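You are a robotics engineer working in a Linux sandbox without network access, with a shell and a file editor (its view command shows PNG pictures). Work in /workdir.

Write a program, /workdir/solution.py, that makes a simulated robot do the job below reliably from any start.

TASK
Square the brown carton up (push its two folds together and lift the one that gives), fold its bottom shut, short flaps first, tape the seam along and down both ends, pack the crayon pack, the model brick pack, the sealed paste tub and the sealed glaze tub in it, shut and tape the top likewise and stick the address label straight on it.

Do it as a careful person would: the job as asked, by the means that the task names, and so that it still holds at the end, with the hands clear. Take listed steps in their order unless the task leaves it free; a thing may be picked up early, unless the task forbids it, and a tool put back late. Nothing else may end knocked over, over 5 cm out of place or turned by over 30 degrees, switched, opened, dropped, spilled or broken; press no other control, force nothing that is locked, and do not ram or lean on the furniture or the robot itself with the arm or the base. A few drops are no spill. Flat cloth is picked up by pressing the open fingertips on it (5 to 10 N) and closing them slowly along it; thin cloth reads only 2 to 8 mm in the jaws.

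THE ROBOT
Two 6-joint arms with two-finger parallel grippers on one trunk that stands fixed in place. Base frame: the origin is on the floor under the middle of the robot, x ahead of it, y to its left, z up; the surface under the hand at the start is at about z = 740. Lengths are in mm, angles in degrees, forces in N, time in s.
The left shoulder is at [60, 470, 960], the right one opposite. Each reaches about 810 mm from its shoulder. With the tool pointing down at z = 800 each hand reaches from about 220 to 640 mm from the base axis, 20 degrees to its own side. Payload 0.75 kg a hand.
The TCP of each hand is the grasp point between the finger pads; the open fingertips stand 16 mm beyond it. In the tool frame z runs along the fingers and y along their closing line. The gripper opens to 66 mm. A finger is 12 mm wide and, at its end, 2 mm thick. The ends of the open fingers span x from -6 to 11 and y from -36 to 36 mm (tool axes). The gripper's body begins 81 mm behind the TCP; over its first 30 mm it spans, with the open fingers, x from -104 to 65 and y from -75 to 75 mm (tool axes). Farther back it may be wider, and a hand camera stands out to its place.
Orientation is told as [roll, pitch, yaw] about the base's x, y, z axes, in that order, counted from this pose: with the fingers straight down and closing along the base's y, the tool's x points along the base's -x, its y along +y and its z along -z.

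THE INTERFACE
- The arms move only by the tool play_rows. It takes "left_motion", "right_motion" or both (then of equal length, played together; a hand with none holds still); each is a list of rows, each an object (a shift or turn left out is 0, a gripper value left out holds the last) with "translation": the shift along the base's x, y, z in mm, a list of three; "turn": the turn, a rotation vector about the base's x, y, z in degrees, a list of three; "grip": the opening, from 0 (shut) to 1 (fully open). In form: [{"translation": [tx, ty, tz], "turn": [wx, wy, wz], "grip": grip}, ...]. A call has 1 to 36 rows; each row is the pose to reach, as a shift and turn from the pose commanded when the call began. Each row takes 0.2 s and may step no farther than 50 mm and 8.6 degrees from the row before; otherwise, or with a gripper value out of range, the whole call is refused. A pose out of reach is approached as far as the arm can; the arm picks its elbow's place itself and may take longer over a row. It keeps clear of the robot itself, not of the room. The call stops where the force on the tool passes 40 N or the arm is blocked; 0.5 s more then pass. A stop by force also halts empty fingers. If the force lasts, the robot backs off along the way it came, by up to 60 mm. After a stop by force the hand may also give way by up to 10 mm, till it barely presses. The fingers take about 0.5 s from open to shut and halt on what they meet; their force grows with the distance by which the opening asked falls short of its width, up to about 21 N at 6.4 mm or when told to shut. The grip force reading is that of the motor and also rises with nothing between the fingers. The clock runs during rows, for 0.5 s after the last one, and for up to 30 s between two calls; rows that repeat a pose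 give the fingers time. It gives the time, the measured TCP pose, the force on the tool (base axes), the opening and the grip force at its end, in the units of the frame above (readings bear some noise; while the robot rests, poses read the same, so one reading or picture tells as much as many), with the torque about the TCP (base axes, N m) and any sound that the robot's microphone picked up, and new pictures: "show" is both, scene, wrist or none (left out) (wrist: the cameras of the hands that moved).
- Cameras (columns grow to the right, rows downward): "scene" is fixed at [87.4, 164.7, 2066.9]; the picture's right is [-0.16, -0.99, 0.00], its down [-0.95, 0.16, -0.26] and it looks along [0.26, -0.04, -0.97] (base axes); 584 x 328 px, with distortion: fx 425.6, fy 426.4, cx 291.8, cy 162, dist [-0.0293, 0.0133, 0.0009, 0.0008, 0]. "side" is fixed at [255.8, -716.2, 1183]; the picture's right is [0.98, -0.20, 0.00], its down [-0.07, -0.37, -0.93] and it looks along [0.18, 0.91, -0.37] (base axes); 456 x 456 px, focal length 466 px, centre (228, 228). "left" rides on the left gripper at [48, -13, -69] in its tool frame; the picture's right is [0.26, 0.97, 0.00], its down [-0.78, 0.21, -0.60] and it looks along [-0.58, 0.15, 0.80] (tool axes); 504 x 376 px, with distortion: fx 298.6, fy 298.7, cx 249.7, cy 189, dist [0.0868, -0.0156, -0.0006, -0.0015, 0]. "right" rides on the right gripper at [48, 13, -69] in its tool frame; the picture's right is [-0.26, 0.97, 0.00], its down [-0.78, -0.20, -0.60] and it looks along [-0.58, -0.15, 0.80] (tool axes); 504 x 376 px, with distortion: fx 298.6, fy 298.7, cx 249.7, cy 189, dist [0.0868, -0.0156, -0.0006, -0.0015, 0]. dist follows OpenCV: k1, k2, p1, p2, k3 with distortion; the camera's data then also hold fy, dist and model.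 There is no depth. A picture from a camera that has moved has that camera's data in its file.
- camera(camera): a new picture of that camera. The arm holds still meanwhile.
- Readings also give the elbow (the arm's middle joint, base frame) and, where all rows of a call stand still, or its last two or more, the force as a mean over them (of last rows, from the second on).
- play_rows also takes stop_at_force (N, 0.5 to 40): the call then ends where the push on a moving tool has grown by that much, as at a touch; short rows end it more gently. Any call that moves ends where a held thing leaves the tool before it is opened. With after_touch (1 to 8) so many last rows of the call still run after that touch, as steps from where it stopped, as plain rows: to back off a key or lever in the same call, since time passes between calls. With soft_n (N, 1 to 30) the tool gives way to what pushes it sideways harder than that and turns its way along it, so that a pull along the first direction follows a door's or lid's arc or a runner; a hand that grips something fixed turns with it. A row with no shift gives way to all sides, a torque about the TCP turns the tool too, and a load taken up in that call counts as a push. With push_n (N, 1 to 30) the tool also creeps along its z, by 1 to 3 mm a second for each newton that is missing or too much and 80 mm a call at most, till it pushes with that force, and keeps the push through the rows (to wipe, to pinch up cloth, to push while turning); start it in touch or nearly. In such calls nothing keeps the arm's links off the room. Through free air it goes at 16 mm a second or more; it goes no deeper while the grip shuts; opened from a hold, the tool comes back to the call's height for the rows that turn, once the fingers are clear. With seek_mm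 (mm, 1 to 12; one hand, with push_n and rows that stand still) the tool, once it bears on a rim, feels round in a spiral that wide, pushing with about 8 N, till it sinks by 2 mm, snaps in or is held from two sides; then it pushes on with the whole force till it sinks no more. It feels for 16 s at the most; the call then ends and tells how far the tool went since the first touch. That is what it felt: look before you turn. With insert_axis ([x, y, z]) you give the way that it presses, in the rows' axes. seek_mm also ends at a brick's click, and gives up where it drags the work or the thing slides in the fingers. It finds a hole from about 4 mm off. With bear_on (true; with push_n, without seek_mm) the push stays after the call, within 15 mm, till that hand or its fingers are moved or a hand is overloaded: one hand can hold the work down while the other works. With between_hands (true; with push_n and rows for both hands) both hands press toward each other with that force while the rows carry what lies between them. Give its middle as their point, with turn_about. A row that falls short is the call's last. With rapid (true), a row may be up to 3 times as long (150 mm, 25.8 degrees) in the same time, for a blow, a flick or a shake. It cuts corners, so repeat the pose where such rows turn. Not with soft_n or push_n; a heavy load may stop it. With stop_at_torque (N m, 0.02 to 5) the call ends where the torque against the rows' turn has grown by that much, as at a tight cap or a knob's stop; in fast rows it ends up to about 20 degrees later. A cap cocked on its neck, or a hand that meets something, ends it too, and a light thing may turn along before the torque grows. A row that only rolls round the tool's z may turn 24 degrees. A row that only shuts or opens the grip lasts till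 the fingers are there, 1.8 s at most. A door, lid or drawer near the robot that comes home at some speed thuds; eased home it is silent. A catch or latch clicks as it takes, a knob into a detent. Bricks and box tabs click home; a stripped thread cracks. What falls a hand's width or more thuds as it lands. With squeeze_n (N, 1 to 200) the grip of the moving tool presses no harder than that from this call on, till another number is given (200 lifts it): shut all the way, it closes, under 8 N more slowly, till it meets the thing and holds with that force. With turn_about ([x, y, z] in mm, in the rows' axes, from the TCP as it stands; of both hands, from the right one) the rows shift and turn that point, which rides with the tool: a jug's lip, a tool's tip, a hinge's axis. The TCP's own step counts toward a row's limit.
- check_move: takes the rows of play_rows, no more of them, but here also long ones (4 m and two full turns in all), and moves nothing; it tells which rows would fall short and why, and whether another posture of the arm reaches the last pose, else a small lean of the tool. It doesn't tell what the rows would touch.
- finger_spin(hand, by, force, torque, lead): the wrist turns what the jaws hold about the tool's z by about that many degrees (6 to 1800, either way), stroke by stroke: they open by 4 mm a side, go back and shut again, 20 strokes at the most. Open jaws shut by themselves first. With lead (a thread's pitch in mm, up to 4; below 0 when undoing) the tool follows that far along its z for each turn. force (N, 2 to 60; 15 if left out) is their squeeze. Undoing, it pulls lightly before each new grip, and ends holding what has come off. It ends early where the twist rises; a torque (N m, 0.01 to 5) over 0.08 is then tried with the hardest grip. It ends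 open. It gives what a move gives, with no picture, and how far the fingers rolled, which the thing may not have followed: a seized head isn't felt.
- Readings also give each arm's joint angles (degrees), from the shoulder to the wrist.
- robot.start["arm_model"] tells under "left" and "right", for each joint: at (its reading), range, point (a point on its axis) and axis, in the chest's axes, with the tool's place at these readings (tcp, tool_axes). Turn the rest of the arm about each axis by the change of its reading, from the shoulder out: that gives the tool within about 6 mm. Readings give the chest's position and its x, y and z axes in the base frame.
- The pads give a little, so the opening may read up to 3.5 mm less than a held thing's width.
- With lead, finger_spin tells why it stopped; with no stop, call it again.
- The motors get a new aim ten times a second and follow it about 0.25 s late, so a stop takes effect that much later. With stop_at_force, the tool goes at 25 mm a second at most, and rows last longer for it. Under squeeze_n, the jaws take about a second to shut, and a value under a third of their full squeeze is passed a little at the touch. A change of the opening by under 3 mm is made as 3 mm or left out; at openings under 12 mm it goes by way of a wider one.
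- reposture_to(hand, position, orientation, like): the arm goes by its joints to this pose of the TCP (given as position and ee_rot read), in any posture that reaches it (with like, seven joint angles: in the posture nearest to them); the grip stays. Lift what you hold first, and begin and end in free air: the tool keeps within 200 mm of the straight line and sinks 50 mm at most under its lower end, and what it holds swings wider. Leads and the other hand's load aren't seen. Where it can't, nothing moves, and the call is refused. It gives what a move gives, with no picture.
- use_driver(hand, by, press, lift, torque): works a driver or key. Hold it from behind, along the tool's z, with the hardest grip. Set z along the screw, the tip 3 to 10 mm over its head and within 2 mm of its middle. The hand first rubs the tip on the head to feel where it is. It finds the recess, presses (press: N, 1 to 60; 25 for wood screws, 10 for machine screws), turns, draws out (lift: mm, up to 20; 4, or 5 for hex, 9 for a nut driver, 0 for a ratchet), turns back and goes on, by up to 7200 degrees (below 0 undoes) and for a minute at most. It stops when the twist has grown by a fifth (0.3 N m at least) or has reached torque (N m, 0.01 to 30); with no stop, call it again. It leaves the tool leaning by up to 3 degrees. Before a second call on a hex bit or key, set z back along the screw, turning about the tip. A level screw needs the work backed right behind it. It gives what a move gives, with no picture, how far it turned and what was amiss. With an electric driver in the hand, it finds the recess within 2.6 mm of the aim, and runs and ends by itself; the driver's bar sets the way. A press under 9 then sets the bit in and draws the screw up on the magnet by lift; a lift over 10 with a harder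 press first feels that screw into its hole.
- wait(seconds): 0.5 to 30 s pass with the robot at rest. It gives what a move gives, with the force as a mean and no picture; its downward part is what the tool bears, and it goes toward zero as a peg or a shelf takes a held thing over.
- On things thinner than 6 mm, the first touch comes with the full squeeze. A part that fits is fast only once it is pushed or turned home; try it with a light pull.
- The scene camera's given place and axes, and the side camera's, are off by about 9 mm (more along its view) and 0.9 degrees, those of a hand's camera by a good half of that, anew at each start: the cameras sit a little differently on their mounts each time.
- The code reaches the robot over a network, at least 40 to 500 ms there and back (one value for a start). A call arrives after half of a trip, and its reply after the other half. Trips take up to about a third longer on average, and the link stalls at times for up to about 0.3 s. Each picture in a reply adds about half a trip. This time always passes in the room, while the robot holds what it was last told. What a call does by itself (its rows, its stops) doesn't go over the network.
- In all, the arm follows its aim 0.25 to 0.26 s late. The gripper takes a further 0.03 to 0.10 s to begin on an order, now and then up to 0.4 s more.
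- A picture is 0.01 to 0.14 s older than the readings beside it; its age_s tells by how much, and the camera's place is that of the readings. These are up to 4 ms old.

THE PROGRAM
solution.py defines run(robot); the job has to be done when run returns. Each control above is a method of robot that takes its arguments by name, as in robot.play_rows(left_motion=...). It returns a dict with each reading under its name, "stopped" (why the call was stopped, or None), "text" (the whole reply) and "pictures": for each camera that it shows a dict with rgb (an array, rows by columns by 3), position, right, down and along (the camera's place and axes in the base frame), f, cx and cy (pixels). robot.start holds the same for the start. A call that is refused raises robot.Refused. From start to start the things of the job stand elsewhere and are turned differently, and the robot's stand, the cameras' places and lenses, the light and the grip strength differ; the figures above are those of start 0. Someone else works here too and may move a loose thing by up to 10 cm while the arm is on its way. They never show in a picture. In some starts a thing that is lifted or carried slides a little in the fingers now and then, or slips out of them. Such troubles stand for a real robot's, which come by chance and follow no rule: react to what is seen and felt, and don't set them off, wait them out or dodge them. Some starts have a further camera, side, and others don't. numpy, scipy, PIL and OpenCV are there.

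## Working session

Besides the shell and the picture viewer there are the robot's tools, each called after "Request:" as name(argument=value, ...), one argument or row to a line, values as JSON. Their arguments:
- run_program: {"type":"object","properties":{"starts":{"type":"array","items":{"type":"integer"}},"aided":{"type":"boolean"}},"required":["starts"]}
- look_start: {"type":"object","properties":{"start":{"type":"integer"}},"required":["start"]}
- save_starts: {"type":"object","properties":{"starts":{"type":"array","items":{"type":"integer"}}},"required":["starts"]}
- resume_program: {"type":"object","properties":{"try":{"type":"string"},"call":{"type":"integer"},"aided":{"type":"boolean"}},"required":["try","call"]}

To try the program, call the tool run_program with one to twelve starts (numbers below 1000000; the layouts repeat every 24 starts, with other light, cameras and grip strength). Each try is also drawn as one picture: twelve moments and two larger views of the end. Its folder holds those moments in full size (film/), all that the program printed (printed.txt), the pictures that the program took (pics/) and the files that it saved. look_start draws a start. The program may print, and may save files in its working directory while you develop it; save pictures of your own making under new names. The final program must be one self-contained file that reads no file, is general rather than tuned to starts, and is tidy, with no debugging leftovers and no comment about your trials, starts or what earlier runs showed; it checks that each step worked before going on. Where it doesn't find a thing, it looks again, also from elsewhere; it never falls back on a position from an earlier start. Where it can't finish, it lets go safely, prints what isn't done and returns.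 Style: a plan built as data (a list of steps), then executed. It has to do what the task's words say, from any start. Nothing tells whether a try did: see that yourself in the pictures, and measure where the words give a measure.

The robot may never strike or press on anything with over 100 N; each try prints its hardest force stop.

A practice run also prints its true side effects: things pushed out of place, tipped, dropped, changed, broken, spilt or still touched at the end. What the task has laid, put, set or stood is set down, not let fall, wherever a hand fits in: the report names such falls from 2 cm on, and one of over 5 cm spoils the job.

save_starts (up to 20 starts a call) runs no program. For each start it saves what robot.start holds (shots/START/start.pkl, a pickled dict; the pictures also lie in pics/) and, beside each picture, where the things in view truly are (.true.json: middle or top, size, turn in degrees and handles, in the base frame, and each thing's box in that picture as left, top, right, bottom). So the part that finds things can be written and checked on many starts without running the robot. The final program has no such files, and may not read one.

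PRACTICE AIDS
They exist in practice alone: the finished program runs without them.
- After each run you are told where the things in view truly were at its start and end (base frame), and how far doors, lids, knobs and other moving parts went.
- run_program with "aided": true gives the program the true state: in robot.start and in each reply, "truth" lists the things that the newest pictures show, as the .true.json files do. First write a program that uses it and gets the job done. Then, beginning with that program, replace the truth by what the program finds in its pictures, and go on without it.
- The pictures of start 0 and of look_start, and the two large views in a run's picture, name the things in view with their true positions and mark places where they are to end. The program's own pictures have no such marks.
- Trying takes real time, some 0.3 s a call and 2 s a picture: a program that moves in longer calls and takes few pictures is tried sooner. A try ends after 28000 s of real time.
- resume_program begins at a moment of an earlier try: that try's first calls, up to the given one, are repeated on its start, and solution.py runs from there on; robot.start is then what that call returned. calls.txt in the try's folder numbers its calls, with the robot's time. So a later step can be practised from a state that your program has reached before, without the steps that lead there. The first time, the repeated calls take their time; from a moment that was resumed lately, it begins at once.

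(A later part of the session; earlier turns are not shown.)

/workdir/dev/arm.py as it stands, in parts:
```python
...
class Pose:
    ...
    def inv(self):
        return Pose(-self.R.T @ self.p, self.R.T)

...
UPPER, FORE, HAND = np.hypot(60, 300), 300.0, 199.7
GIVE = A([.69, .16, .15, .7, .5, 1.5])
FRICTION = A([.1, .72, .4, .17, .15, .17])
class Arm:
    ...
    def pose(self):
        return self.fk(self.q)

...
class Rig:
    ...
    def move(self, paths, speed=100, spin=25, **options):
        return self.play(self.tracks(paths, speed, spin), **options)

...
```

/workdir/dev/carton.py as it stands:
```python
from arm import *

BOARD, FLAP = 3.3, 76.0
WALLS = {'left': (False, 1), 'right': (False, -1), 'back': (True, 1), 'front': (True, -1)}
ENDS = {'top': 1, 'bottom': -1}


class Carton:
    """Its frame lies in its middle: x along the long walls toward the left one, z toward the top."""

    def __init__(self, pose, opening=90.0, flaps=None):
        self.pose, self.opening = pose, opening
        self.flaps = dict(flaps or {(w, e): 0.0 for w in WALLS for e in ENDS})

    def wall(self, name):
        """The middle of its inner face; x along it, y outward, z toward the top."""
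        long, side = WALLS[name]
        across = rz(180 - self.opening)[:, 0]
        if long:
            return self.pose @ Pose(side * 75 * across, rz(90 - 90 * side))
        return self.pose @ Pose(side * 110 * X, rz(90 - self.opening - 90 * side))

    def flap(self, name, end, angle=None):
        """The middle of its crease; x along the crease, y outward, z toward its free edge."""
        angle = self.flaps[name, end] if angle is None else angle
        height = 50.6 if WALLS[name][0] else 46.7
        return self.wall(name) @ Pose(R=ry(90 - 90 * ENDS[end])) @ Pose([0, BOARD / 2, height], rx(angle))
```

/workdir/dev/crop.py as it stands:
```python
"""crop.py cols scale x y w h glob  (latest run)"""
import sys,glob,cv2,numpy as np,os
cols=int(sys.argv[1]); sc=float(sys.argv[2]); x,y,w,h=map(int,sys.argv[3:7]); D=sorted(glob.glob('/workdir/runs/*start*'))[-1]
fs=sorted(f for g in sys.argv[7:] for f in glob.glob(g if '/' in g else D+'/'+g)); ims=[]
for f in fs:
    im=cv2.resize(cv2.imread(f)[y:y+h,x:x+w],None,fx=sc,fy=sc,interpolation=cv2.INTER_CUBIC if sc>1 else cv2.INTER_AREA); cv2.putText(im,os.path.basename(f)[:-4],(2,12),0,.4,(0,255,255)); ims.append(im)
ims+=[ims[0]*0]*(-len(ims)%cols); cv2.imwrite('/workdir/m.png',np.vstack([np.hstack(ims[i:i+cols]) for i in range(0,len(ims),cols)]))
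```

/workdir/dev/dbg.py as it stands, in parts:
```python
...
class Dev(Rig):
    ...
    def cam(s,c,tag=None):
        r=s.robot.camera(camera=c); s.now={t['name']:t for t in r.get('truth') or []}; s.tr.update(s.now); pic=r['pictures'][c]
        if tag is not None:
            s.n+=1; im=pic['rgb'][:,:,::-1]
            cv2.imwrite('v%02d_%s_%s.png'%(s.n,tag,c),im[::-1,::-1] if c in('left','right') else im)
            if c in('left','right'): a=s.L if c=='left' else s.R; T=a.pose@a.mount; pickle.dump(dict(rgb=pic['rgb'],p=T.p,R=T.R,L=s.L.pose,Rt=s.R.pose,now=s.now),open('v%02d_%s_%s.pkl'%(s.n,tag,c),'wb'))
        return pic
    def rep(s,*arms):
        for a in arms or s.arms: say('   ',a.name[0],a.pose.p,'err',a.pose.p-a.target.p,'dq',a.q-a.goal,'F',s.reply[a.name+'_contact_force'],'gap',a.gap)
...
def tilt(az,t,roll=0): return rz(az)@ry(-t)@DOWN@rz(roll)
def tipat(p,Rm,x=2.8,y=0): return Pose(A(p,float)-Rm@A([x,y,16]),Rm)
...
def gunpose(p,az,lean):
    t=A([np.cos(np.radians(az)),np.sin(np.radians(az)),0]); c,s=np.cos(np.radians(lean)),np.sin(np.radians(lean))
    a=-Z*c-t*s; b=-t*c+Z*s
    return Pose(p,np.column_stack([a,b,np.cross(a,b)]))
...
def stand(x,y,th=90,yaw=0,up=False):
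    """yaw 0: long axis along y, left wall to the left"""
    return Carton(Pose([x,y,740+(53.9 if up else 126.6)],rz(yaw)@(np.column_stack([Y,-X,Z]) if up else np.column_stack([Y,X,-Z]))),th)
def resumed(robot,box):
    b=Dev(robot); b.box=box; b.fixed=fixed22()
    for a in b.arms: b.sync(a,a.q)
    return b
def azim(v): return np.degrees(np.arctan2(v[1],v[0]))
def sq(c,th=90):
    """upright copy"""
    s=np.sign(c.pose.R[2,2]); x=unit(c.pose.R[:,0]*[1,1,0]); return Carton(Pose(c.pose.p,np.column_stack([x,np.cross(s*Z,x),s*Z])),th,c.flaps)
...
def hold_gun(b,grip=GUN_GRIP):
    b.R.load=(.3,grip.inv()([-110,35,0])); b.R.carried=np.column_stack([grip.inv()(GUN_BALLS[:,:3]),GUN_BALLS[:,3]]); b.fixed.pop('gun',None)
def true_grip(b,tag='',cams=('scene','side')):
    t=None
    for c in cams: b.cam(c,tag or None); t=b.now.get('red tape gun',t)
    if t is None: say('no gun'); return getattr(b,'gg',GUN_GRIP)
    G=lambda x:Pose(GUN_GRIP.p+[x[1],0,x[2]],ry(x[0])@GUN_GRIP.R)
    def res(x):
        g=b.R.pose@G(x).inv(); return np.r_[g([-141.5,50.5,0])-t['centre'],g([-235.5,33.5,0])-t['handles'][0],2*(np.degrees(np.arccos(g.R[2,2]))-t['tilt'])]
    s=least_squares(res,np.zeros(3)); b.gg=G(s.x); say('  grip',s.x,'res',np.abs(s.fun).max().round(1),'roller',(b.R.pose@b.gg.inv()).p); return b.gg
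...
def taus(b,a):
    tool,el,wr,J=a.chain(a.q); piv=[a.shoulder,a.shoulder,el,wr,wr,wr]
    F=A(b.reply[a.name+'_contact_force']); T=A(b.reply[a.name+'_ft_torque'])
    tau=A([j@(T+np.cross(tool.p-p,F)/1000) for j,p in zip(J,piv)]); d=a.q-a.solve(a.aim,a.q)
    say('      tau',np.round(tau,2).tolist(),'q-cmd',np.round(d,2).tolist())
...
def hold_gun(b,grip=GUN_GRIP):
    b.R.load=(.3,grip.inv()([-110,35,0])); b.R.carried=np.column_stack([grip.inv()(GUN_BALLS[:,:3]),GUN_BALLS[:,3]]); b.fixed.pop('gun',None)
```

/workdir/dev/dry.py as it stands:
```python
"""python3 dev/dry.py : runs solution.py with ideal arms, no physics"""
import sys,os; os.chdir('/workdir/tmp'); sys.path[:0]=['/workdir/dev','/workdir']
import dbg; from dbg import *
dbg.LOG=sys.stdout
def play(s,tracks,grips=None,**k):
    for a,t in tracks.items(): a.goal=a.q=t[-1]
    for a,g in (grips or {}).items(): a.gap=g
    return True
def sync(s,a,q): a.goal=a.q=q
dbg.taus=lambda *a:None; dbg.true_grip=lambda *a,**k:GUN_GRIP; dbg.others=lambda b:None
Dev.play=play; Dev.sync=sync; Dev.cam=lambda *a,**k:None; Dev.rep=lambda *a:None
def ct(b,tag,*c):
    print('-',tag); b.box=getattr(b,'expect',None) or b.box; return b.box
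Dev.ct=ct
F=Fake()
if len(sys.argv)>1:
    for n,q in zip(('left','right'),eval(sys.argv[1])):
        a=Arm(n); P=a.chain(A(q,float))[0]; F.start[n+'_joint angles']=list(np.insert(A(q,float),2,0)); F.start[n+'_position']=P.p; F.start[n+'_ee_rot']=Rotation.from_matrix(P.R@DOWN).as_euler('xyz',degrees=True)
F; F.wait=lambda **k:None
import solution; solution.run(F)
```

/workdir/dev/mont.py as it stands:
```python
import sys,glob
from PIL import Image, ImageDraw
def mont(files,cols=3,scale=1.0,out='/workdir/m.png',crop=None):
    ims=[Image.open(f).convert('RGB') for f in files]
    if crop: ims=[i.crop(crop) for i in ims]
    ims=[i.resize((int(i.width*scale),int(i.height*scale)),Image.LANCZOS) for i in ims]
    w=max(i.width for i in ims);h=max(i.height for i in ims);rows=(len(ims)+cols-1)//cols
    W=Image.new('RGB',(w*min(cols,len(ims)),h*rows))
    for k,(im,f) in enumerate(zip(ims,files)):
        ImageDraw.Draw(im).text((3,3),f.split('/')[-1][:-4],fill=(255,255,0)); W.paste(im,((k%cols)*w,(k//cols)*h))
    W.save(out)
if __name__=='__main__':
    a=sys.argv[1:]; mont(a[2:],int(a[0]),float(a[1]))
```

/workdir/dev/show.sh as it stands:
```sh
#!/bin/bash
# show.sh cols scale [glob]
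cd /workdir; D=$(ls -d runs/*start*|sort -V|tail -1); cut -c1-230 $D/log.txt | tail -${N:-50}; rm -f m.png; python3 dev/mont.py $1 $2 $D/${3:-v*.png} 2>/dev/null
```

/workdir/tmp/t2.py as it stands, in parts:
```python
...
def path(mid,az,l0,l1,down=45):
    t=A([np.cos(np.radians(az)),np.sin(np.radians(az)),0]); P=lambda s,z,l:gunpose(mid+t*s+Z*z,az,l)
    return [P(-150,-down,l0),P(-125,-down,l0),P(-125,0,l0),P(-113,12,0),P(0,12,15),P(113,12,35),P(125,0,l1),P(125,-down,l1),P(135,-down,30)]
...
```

Request:
resume_program(
  try="043_start22",
  call=261,
  aided=true,
)

```text
start 22: the program ran to its end; ended at 485 s after 46 calls; force stops 0; side effects: carton back bottom is still touched; carton front bottom is still touched; tape gun is still touched; picture: runs/044_start22/film.png
truly, at the start (base frame, mm): crayon pack middle [305.0, 290.0, 758.0], turned -90.0 degrees; brown carton inside top [350.0, -10.0, 818.0], turned -90.0 degrees; model brick pack middle [395.0, 200.0, 765.0], turned -90.0 degrees; sealed paste tub middle [395.0, 310.0, 768.0], turned -90.0 degrees; sealed glaze tub middle [305.0, 182.0, 767.0], turned -90.0 degrees; address label middle [529.0, 245.0, 815.0], turned -90.0 degrees; label feeder middle [555.0, 245.0, 777.0], turned -90.0 degrees; brown carton left bottom flap middle [310.0, 25.0, 748.0], turned to 0.0 degrees (shut 90.0, open 0.0); brown carton front bottom flap middle [306.0, -10.0, 742.0], turned to 0.0 degrees (shut 90.0, open 0.0); brown carton left wall middle [395.0, 25.0, 748.0], turned to 2.0 degrees (shut 90.0, open 0.0); order parts board middle [350.0, 250.0, 744.0], turned -90.0 degrees; brown carton back wall middle [395.0, -160.0, 751.0], turned to 178.0 degrees (shut 90.0,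 open 0.0); brown carton back bottom flap middle [306.0, -160.0, 751.0], turned to 0.0 degrees (shut 90.0, open 0.0); brown carton left top flap middle [480.0, 25.0, 748.0], turned to 0.0 degrees (shut 90.0, open 0.0); brown carton front top flap middle [484.0, -10.0, 742.0], turned to 0.0 degrees (shut 90.0, open 0.0); brown carton right bottom flap middle [310.0, -195.0, 744.0], turned to -0.0 degrees (shut 90.0, open 0.0)
truly, at the end (base frame, mm): brown carton middle [351.0, -147.0, 866.0], turned -70.0 degrees; crayon pack middle [305.0, 290.0, 758.0], turned -90.0 degrees; brown carton inside top [423.0, -120.0, 911.0], turned -70.0 degrees; model brick pack middle [395.0, 200.0, 765.0], turned -90.0 degrees; sealed paste tub middle [395.0, 310.0, 768.0], turned -90.0 degrees; sealed glaze tub middle [305.0, 182.0, 767.0], turned -90.0 degrees; address label middle [529.0, 245.0, 815.0], turned -90.0 degrees; brown carton left bottom flap middle [399.0, -47.0, 913.0], turned to 90.8 degrees (shut 90.0, open 0.0); red tape gun middle [447.0, -193.0, 1079.0], turned -69.0 degrees; brown carton left wall middle [384.0, -12.0, 866.0], turned to 92.4 degrees (shut 90.0, open 0.0); brown carton back bottom flap middle [458.0, -101.0, 917.0], turned to 90.3 degrees (shut 90.0, open 0.0); brown carton front bottom flap middle [387.0, -134.0, 917.0], turned to 90.4 degrees (shut 90.0, open 0.0); brown carton back wall middle [493.0, -88.0, 866.0], turned to 87.6 degrees (shut 90.0, open 0.0); brown carton right bottom flap middle [446.0, -187.0, 911.0], turned to 93.8 degrees (shut 90.0, open 0.0); brown carton back top flap middle [491.0, -89.0, 778.0], turned to 3.2 degrees (shut 90.0, open 0.0); brown carton front top flap middle [351.0, -147.0, 778.0], turned to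 -0.6 degrees (shut 90.0, open 0.0)
truly, parts that move: brown carton left bottom flap turns from 90 (shut) to 0 (open) degrees: 0 at the start, 0 to 154.8 on the way, 90.8 at the end; brown carton front bottom flap turns from 90 (shut) to 0 (open) degrees: 0 at the start, -0.7 to 90.4 on the way, 90.4 at the end; brown carton left wall turns from 90 (shut) to 0 (open) degrees: 2 at the start, 2 to 92.4 on the way, 92.4 at the end; brown carton back wall turns from 90 (shut) to 0 (open) degrees: 178 at the start, 87.6 to 178 on the way, 87.6 at the end; brown carton back bottom flap turns from 90 (shut) to 0 (open) degrees: 0 at the start, -1.8 to 90.4 on the way, 90.3 at the end; brown carton left top flap turns from 90 (shut) to 0 (open) degrees: 0 at the start, 0 to 0 on the way, 0 at the end; brown carton front top flap turns from 90 (shut) to 0 (open) degrees: 0 at the start, -1.7 to 2.4 on the way, -0.6 at the end; brown carton right bottom flap turns from 90 (shut) to 0 (open) degrees: -0 at the start, -0 to 158.2 on the way, 93.8 at the end
```

```bash
cd /workdir; N=70 dev/show.sh 1 1 none | sed 's/lt=.*rms//' ; python3 dev/crop.py 5 1.5 100 130 170 200 'v*_[fuet]*_side.png'; tail -1 runs/044*/calls.txt
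```

```text
start t=448 p [ 420.8 -117.5  866.5] x [-34.  94.  -0.] z [  -0.   -0. -100.] open 92.4  0.3
  grip [-9.4  1.9  3.1] res 0.8 roller [ 504.7 -267.7  894.3]
  grip [-9.3  1.6  3.5] res 1.4 roller [ 472.4 -257.4  868.6]
      tau [0.57, 2.61, 2.17, -0.48, 0.97, -0.04] q-cmd [0.37, 1.2, 0.87, 0.38, 0.44, -0.84]
f2 t=458 p [ 421.6 -117.4  866.5] x [-34.  94.  -0.] z [  -0.   -0. -100.] open 92.4  0.3
  grip [-10.    2.    3.4] res 1.3 roller [ 464.4 -235.7  869.8]
    r [ 517.  -369.3  991.9] err [-1.   0.6  2.3] dq [-0.1 -0.3  0.1 -0.6 -0.2 -0.2] F [10.1, -0.3, -11.4] gap 21.9
      tau [-1.02, 5.41, 1.42, 0.09, 2.11, -0.2] q-cmd [-0.64, 1.98, 0.26, -0.38, 0.27, -1.25]
f4 t=459 p [ 421.7 -117.4  866.5] x [-34.  94.  -0.] z [  -0.   -0. -100.] open 92.4  0.3
  grip [-9.9  1.7  2.6] res 1.6 roller [ 463.4 -236.   869. ]
    r [ 516.8 -368.7  992. ] err [-1.3  1.2  2.4] dq [-0.  -0.4  0.1 -0.5 -0.1 -0.6] F [8.3, -3.7, -9.3] gap 21.9
      tau [-2.29, 4.48, 1.22, 0.24, 2.07, -0.43] q-cmd [-1.16, 1.9, 0.25, -0.14, 0.46, -1.92]
f6 t=461 p [ 421.9 -117.4  866.5] x [-34.  94.  -0.] z [  -0.   -0. -100.] open 92.4  0.3
  grip [-9.7  1.7  2.9] res 1.9 roller [ 463.  -235.5  868.4]
    r [ 516.6 -367.3  992.4] err [-1.5  2.6  2.9] dq [ 0.2 -0.4  0.1 -0.2 -0.2 -1.1] F [8.8, -4.8, -10.4] gap 21.9
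      tau [-2.79, 4.95, 1.45, 0.28, 2.3, -0.52] q-cmd [-1.54, 1.87, 0.25, 0.32, 0.49, -2.82]
f8 t=462 p [ 421.9 -117.4  866.5] x [-34.  94.  -0.] z [  -0.   -0. -100.] open 92.4  0.3
  grip [-9.9  2.1  3.1] res 1.5 roller [ 462.6 -234.6  867.6]
    r [ 515.7 -365.1  992.6] err [-2.4  4.7  3. ] dq [ 0.5 -0.5  0.2 -0.4 -0.2 -1.5] F [9.7, -4.3, -8.7] gap 21.9
      tau [-2.95, 4.35, 0.75, 0.5, 2.24, -0.56] q-cmd [-1.99, 1.78, 0.25, 0.19, 0.57, -3.48]
up1 t=465 p [ 421.9 -117.3  866.5] x [-34.  94.  -0.] z [   0.   -0. -100.] open 92.4  0.2
  grip [-9.8  2.2  3. ] res 2.0 roller [ 460.6 -235.   888.3]
    r [ 514.6 -362.3 1016. ] err [-3.5  7.5  1.4] dq [ 0.7 -0.4  0.2 -0.7 -0.3 -2.6] F [4.6, -4.6, -14.3] gap 21.9
      tau [-2.47, 6.35, 4.02, -0.38, 2.81, -0.73] q-cmd [-1.67, 1.91, 1.18, 0.15, 0.46, -4.89]
up2 t=468 p [ 421.9 -117.3  866.5] x [-34.  94.  -0.] z [   0.   -0. -100.] open 92.4  0.2
  grip [-9.9  1.9  2.5] res 2.8 roller [ 459.9 -233.5  915.5]
    r [ 511.2 -351.8 1053. ] err [-3.1  7.6  1.3] dq [ 0.7 -0.3  0.  -1.3 -0.2 -1.1] F [4.8, -4.1, -13.8] gap 21.9
      tau [-2.29, 6.34, 4.47, -0.53, 2.66, -0.6] q-cmd [-1.76, 1.95, 1.06, -0.76, 0.58, -3.53]
e30 t=470 p [ 422.  -117.2  866.5] x [-34.  94.  -0.] z [  -0.   -0. -100.] open 92.4  0.2
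  grip [-9.8  1.5  2.7] res 2.8 roller [ 459.1 -227.8  927.1]
    r [ 505.7 -339.4 1072.2] err [-3.9  7.2  1.3] dq [ 0.9 -0.3  0.4  0.3 -0.7 -0.8] F [4.6, -4.7, -9.3] gap 21.9
      tau [-2.46, 4.42, 3.04, -0.21, 1.9, -0.43] q-cmd [-1.21, 1.75, 1.41, 0.6, -0.08, -2.43]
e60 t=475 p [ 422.1 -117.2  866.5] x [-34.  94.  -0.] z [  -0.   -0. -100.] open 92.4  0.2
  grip [-9.1  2.3  2.8] res 2.6 roller [ 454.  -229.8  925.1]
    r [ 490.5 -299.9 1095.8] err [-3.6  3.5 -6.1] dq [ 0.4  0.   0.7 -0.9  0.   0.3] F [4.9, -1.3, -11.4] gap 21.9
      tau [-1.25, 5.52, 4.29, -0.15, 1.87, -0.27] q-cmd [-0.68, 1.73, 1.49, -0.48, -0.06, -0.49]
e90 t=480 p [ 422.1 -117.4  866.5] x [-34.  94.  -0.] z [  -0.   -0. -100.] open 92.4  0.3
  grip [-9.5  1.9  2.2] res 1.9 roller [ 455.4 -229.2  923.7]
    r [ 475.6 -256.2 1109.2] err [-0.4 -2.5 -9.3] dq [-0.4  0.3  0.9 -1.1  0.2  0.9] F [-5.9, -1.9, -3.8] gap 21.9
      tau [0.37, 0.86, 2.73, 0.25, 0.73, 0.04] q-cmd [-0.24, 0.39, 1.57, -0.61, 0.27, 0.87]
top t=484 p [ 422.2 -117.3  866.5] x [-34.  94.  -0.] z [  -0.   -0. -100.] open 92.4  0.3
  grip [-9.3  1.9  1.7] res 0.9 roller [ 437.8 -167.3  930.1]
    r [ 445.2 -167.1 1118.6] err [ 2.  -3.7 -1. ] dq [-0.6 -0.2  0.4 -0.9  0.3  1.3] F [-2.7, -7.6, -1.8] gap 21.9
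      tau [-1.89, -0.19, 2.05, 0.51, -0.67, -0.07] q-cmd [-0.5, 0.06, 1.11, -0.64, 0.51, 0.92]
   + {'name': 'address label', 'centre': [529.0, 245.0, 815.0], 'size': [76.0, 114.0, 0.0], 'yaw': -90.0, 'tilt': 0, 'foot_top_z': [814.0, 816.0]}
307 485.0 s camera
```

View /workdir/m.png

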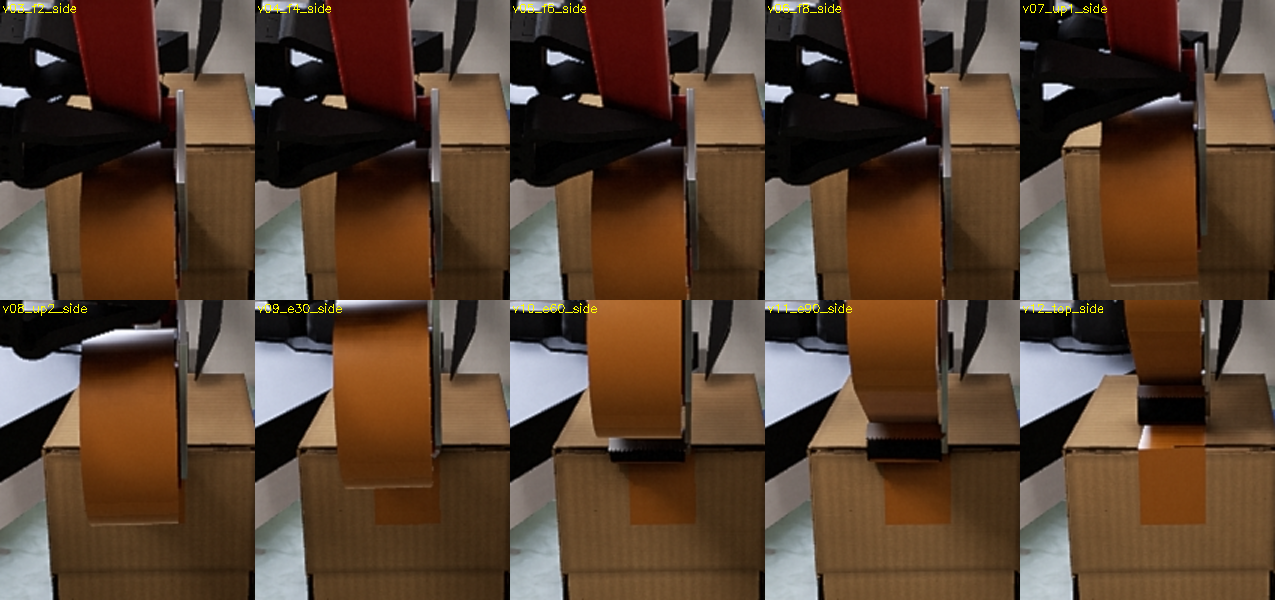

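```bash
cd /workdir
sed -i 's/GIVE = A(\[.69, .16, .15, .7, .5, 1.5\])/GIVE = A([.69, .16, .15, .7, .5, 6.0])/' dev/arm.py
python3 dev/mont.py 2 1 runs/044*/v*top_left.png runs/044*/v*top_scene.png
cat > solution.py <<'E'
import sys; sys.path.insert(0,'/workdir/dev')
from dbg import *
def run(robot):
    b=resumed(robot,stand(422,-117,90,20)); L,R=b.arms; e='bottom'; b.box.flaps.update({('left',e):88,('right',e):88,('back',e):90,('front',e):90}); hold_gun(b); c=sq(b.ct('start','scene','side'))
    az=azim(c.pose.R[:,0]); t=c.pose.R[:,0]; mid=c.pose([0,0,-52.3])
    H=lambda z,s=75,tl=30:tipat(mid+t*s+Z*z,tilt(az+180,tl,0),7.7)
    g=true_grip(b); R.point=g.inv().p
    P=lambda s,z,l:gunpose(mid+t*s+Z*z,az,l)@g
    b.move({L:H(0),R:P(-50,12,10)},speed=25,forces={L:-Z*28,R:-Z*8})
    def st(tag):
        b.ct(tag,'side','scene'); true_grip(b,cams=('scene',)); b.rep(R); taus(b,R)
    b.move({R:P(0,12,5)},speed=25); st('mid'); b.cam('left','mid')
    b.move({L:H(40,85)},speed=40,forces={L:0*Z}); st('free'); b.cam('left','free')
    b.move({L:tipat([330,250,1010],tilt(-60,10,0))})
    b.move({R:P(60,12,20)},speed=25); st('s60')
    b.move({R:P(105,12,30)},speed=25); st('s105')
    for a,l,f in((0,40,4),(45,55,2),(90,60,1)):
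        u=np.radians(a); b.move({R:P(113.3+12*np.sin(u),12*np.cos(u),l)},speed=15,forces={R:-t*f*np.sin(u)-Z*f*np.cos(u)}); st('e%d'%a)
    b.move({R:P(125.3,-25,60)},speed=20,forces={R:-t*2}); st('d25')
    b.move({R:P(125.3,-50,60)},speed=20); st('d50')
E
python3 dev/dry.py "[[55,37,64,7,54,-21],[40,5,120,45,-44,-40]]" 2>&1 | tail -3
```

```text
- e90
- d25
- d50
```

View /workdir/m.png

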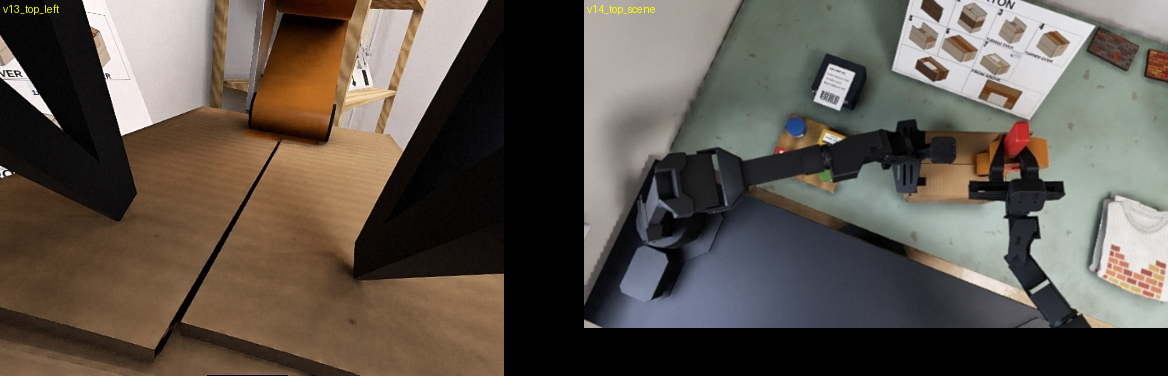

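Request:
resume_program(
  try="044_start22",
  call=307,
  aided=true,
)

```text
start 22: the program ran to its end; ended at 523 s after 46 calls; force stops 0; side effects: tape gun is still touched; tape gun does not stay where it was left; picture: runs/045_start22/film.png
truly, at the start (base frame, mm): crayon pack middle [305.0, 290.0, 758.0], turned -90.0 degrees; brown carton inside top [350.0, -10.0, 818.0], turned -90.0 degrees; model brick pack middle [395.0, 200.0, 765.0], turned -90.0 degrees; sealed paste tub middle [395.0, 310.0, 768.0], turned -90.0 degrees; sealed glaze tub middle [305.0, 182.0, 767.0], turned -90.0 degrees; address label middle [529.0, 245.0, 815.0], turned -90.0 degrees; label feeder middle [555.0, 245.0, 777.0], turned -90.0 degrees; brown carton left bottom flap middle [310.0, 25.0, 748.0], turned to 0.0 degrees (shut 90.0, open 0.0); brown carton front bottom flap middle [306.0, -10.0, 742.0], turned to 0.0 degrees (shut 90.0, open 0.0); brown carton left wall middle [395.0, 25.0, 748.0], turned to 2.0 degrees (shut 90.0, open 0.0); order parts board middle [350.0, 250.0, 744.0], turned -90.0 degrees; brown carton back wall middle [395.0, -160.0, 751.0], turned to 178.0 degrees (shut 90.0, open 0.0); brown carton back bottom flap middle [306.0, -160.0, 751.0], turned to 0.0 degrees (shut 90.0, open 0.0); brown carton left top flap middle [480.0, 25.0, 748.0], turned to 0.0 degrees (shut 90.0, open 0.0); brown carton front top flap middle [484.0, -10.0, 742.0], turned to 0.0 degrees (shut 90.0, open 0.0); brown carton right bottom flap middle [310.0, -195.0, 744.0], turned to -0.0 degrees (shut 90.0, open 0.0)
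truly, at the end (base frame, mm): brown carton middle [350.0, -148.0, 866.0], turned -70.0 degrees; crayon pack middle [305.0, 290.0, 758.0], turned -90.0 degrees; brown carton inside top [422.0, -122.0, 911.0], turned -70.0 degrees; model brick pack middle [395.0, 200.0, 765.0], turned -90.0 degrees; sealed paste tub middle [395.0, 310.0, 768.0], turned -90.0 degrees; address label middle [529.0, 245.0, 815.0], turned -90.0 degrees; red tape gun middle [349.0, 87.0, 979.0], turned -73.0 degrees; brown carton left wall middle [383.0, -14.0, 866.0], turned to 92.4 degrees (shut 90.0, open 0.0); brown carton left bottom flap middle [398.0, -49.0, 913.0], turned to 90.0 degrees (shut 90.0, open 0.0); brown carton left top flap middle [383.0, -14.0, 782.0], turned to 0.3 degrees (shut 90.0, open 0.0); order parts board middle [350.0, 250.0, 744.0], turned -90.0 degrees; brown carton back bottom flap middle [456.0, -103.0, 917.0], turned to 90.3 degrees (shut 90.0, open 0.0); brown carton front bottom flap middle [386.0, -135.0, 917.0], turned to 90.3 degrees (shut 90.0, open 0.0); brown carton back wall middle [492.0, -90.0, 866.0], turned to 87.6 degrees (shut 90.0, open 0.0); label feeder middle [555.0, 245.0, 777.0], turned -90.0 degrees; brown carton back top flap middle [491.0, -90.0, 778.0], turned to 1.5 degrees (shut 90.0, open 0.0)
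truly, parts that move: brown carton left bottom flap turns from 90 (shut) to 0 (open) degrees: 0 at the start, 0 to 90.8 on the way, 90 at the end; brown carton front bottom flap turns from 90 (shut) to 0 (open) degrees: 0 at the start, 0 to 90.4 on the way, 90.3 at the end; brown carton left wall turns from 90 (shut) to 0 (open) degrees: 2 at the start, 2 to 92.4 on the way, 92.4 at the end; brown carton back wall turns from 90 (shut) to 0 (open) degrees: 178 at the start, 87.6 to 178 on the way, 87.6 at the end; brown carton back bottom flap turns from 90 (shut) to 0 (open) degrees: 0 at the start, 0 to 90.4 on the way, 90.3 at the end; brown carton left top flap turns from 90 (shut) to 0 (open) degrees: 0 at the start, 0 to 0.3 on the way, 0.3 at the end; brown carton front top flap turns from 90 (shut) to 0 (open) degrees: 0 at the start, -0.7 to 0.8 on the way, 0.8 at the end; brown carton right bottom flap turns from 90 (shut) to 0 (open) degrees: -0 at the start, -0 to 93.8 on the way, 93.7 at the end
```

```bash
cd /workdir; N=70 dev/show.sh 1 1 none | sed 's/lt=.*bt=/bt=/' | grep -v tau; python3 dev/crop.py 4 1.5 230 70 220 170 'v*_[mfsed][ir6104952]*_scene.png'; tail -1 runs/045*/calls.txt
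```

```text
start t=487 p [ 422.1 -117.4  866.5] x [-34.  94.  -0.] z [  -0.   -0. -100.] open 92.4 bt=3 bb=90 ft=-0 fb=90 rms 0.2
  grip [-9.5  1.7  2.4] res 1.5 roller [ 438.6 -166.4  930.1]
mid t=490 p [ 421.1 -117.9  866.5] x [-34.  94.  -0.] z [  -0.   -0. -100.] open 92.4 bt=2 bb=90 ft=0 fb=90 rms 0.2
  grip [-9.2  2.1  1.8] res 0.8 roller [ 427.5 -126.2  930.3]
    r [ 438.  -134.  1118.2] err [ 3.9 -2.6 -0.4] dq [-0.6  0.2 -0.  -0.7 -0.  -1.3] F [-2.9, -6.9, 5.2] gap 21.9
free t=492 p [ 420.  -116.   866.4] x [-34.  94.   0.] z [  -0.   -0. -100.] open 92.4 bt=2 bb=90 ft=1 fb=90 rms 0.2
  grip [-9.3  1.9  2.6] res 0.9 roller [ 427.1 -122.8  930.4]
    r [ 437.2 -132.4 1118.4] err [ 3.1 -1.  -0.2] dq [-0.3  0.4 -0.2 -0.4 -0.2 -1. ] F [-2.5, -4.4, 4.3] gap 21.9
s60 t=502 p [ 419.9 -116.   866.4] x [-34.  94.   0.] z [  -0.   -0. -100.] open 92.4 bt=2? bb=90 ft=1? fb=90 rms 0.2
  grip [-8.7  1.6  1.9] res 1.2 roller [402.2 -66.6 929.7]
    r [ 400.1  -30.5 1115. ] err [ 3.2 -1.8 -1.7] dq [-0.4  0.2 -0.1  0.1 -0.1 -0.8] F [-1.3, -8.9, 1.3] gap 21.9
s105 t=506 p [ 419.9 -116.   866.4] x [-34.  94.  -0.] z [   0.   -0. -100.] open 92.4 bt=2? bb=90 ft=1? fb=90 rms 0.2
  grip [-8.8  1.3  1.3] res 1.3 roller [385.  -21.7 928.9]
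    r [ 374.    41.7 1106.7] err [ 3.4 -1.8 -1.6] dq [-0.4 -0.   0.1  0.3  0.3  0. ] F [-1.7, -10.1, 3.1] gap 21.9
e0 t=510 p [ 419.9 -115.9  866.5] x [-34.  94.   0.] z [   0.    0. -100.] open 92.4 bt=2 bb=90 ft=1? fb=90 rms 0.2
  grip [-8.7  1.   1.8] res 1.5 roller [381.1 -12.  928.2]
    r [ 359.8   78.3 1093.2] err [ 2.2 -1.  -1.2] dq [-0.2  0.2 -0.3  0.3 -0.2  0.4] F [-2.7, -11.9, -0.8] gap 21.9
e45 t=515 p [ 420.  -115.9  866.4] x [-34.  94.   0.] z [  -0.    0. -100.] open 92.4 bt=2? bb=90 ft=1? fb=90 rms 0.1
  grip [-8.4  1.   1.1] res 1.2 roller [379.5  -9.  927.6]
    r [ 346.4  121.  1061.3] err [ 5.  -3.1  0.2] dq [-0.5  0.1 -0.2  0.2 -0.3 -0.4] F [-1.4, -7.9, -1.2] gap 21.9
e90 t=518 p [ 420.4 -117.6  866.4] x [-34.  94.   0.] z [  -0.    0. -100.] open 92.4 bt=2? bb=90 ft=1? fb=90 rms 0.3
  grip [-8.8  0.8  1.8] res 1.4 roller [378.5  -0.8 919.6]
    r [ 339.3  135.3 1045.7] err [ 3.  -2.6  5.1] dq [-0.3 -0.5  0.1 -0.1 -0.1  1.3] F [-3.8, -18.8, -2.2] gap 21.9
d25 t=520 p [ 420.9 -118.6  866.4] x [-34.  94.   0.] z [  -0.    0. -100.] open 92.4 bt=2? bb=90 ft=1? fb=90 rms 0.3
  grip [-7.7  0.6  1.3] res 3.2 roller [378.   -8.3 893.8]
    r [ 343.3  132.6 1016.2] err [ 7.  -5.3  0.6] dq [-0.7 -0.5  0.9 -0.1 -0.1  0.5] F [-0.3, -6.0, 0.4] gap 22.8
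d50 t=523 p [ 421.  -118.9  866.4] x [-34.  94.   0.] z [  -0.    0. -100.] open 92.4 bt=2 bb=90 ft=1? fb=90 rms 0.1
  grip [-7.4  0.9  1.2] res 4.6 roller [375.7  -9.4 868.3]
    r [342.3 133.5 988.2] err [ 5.9 -4.4 -2.4] dq [-0.6 -0.2  0.6  0.5 -0.  -0.7] F [-1.0, -4.9, -0.6] gap 22.8
353 523.2 s camera
```

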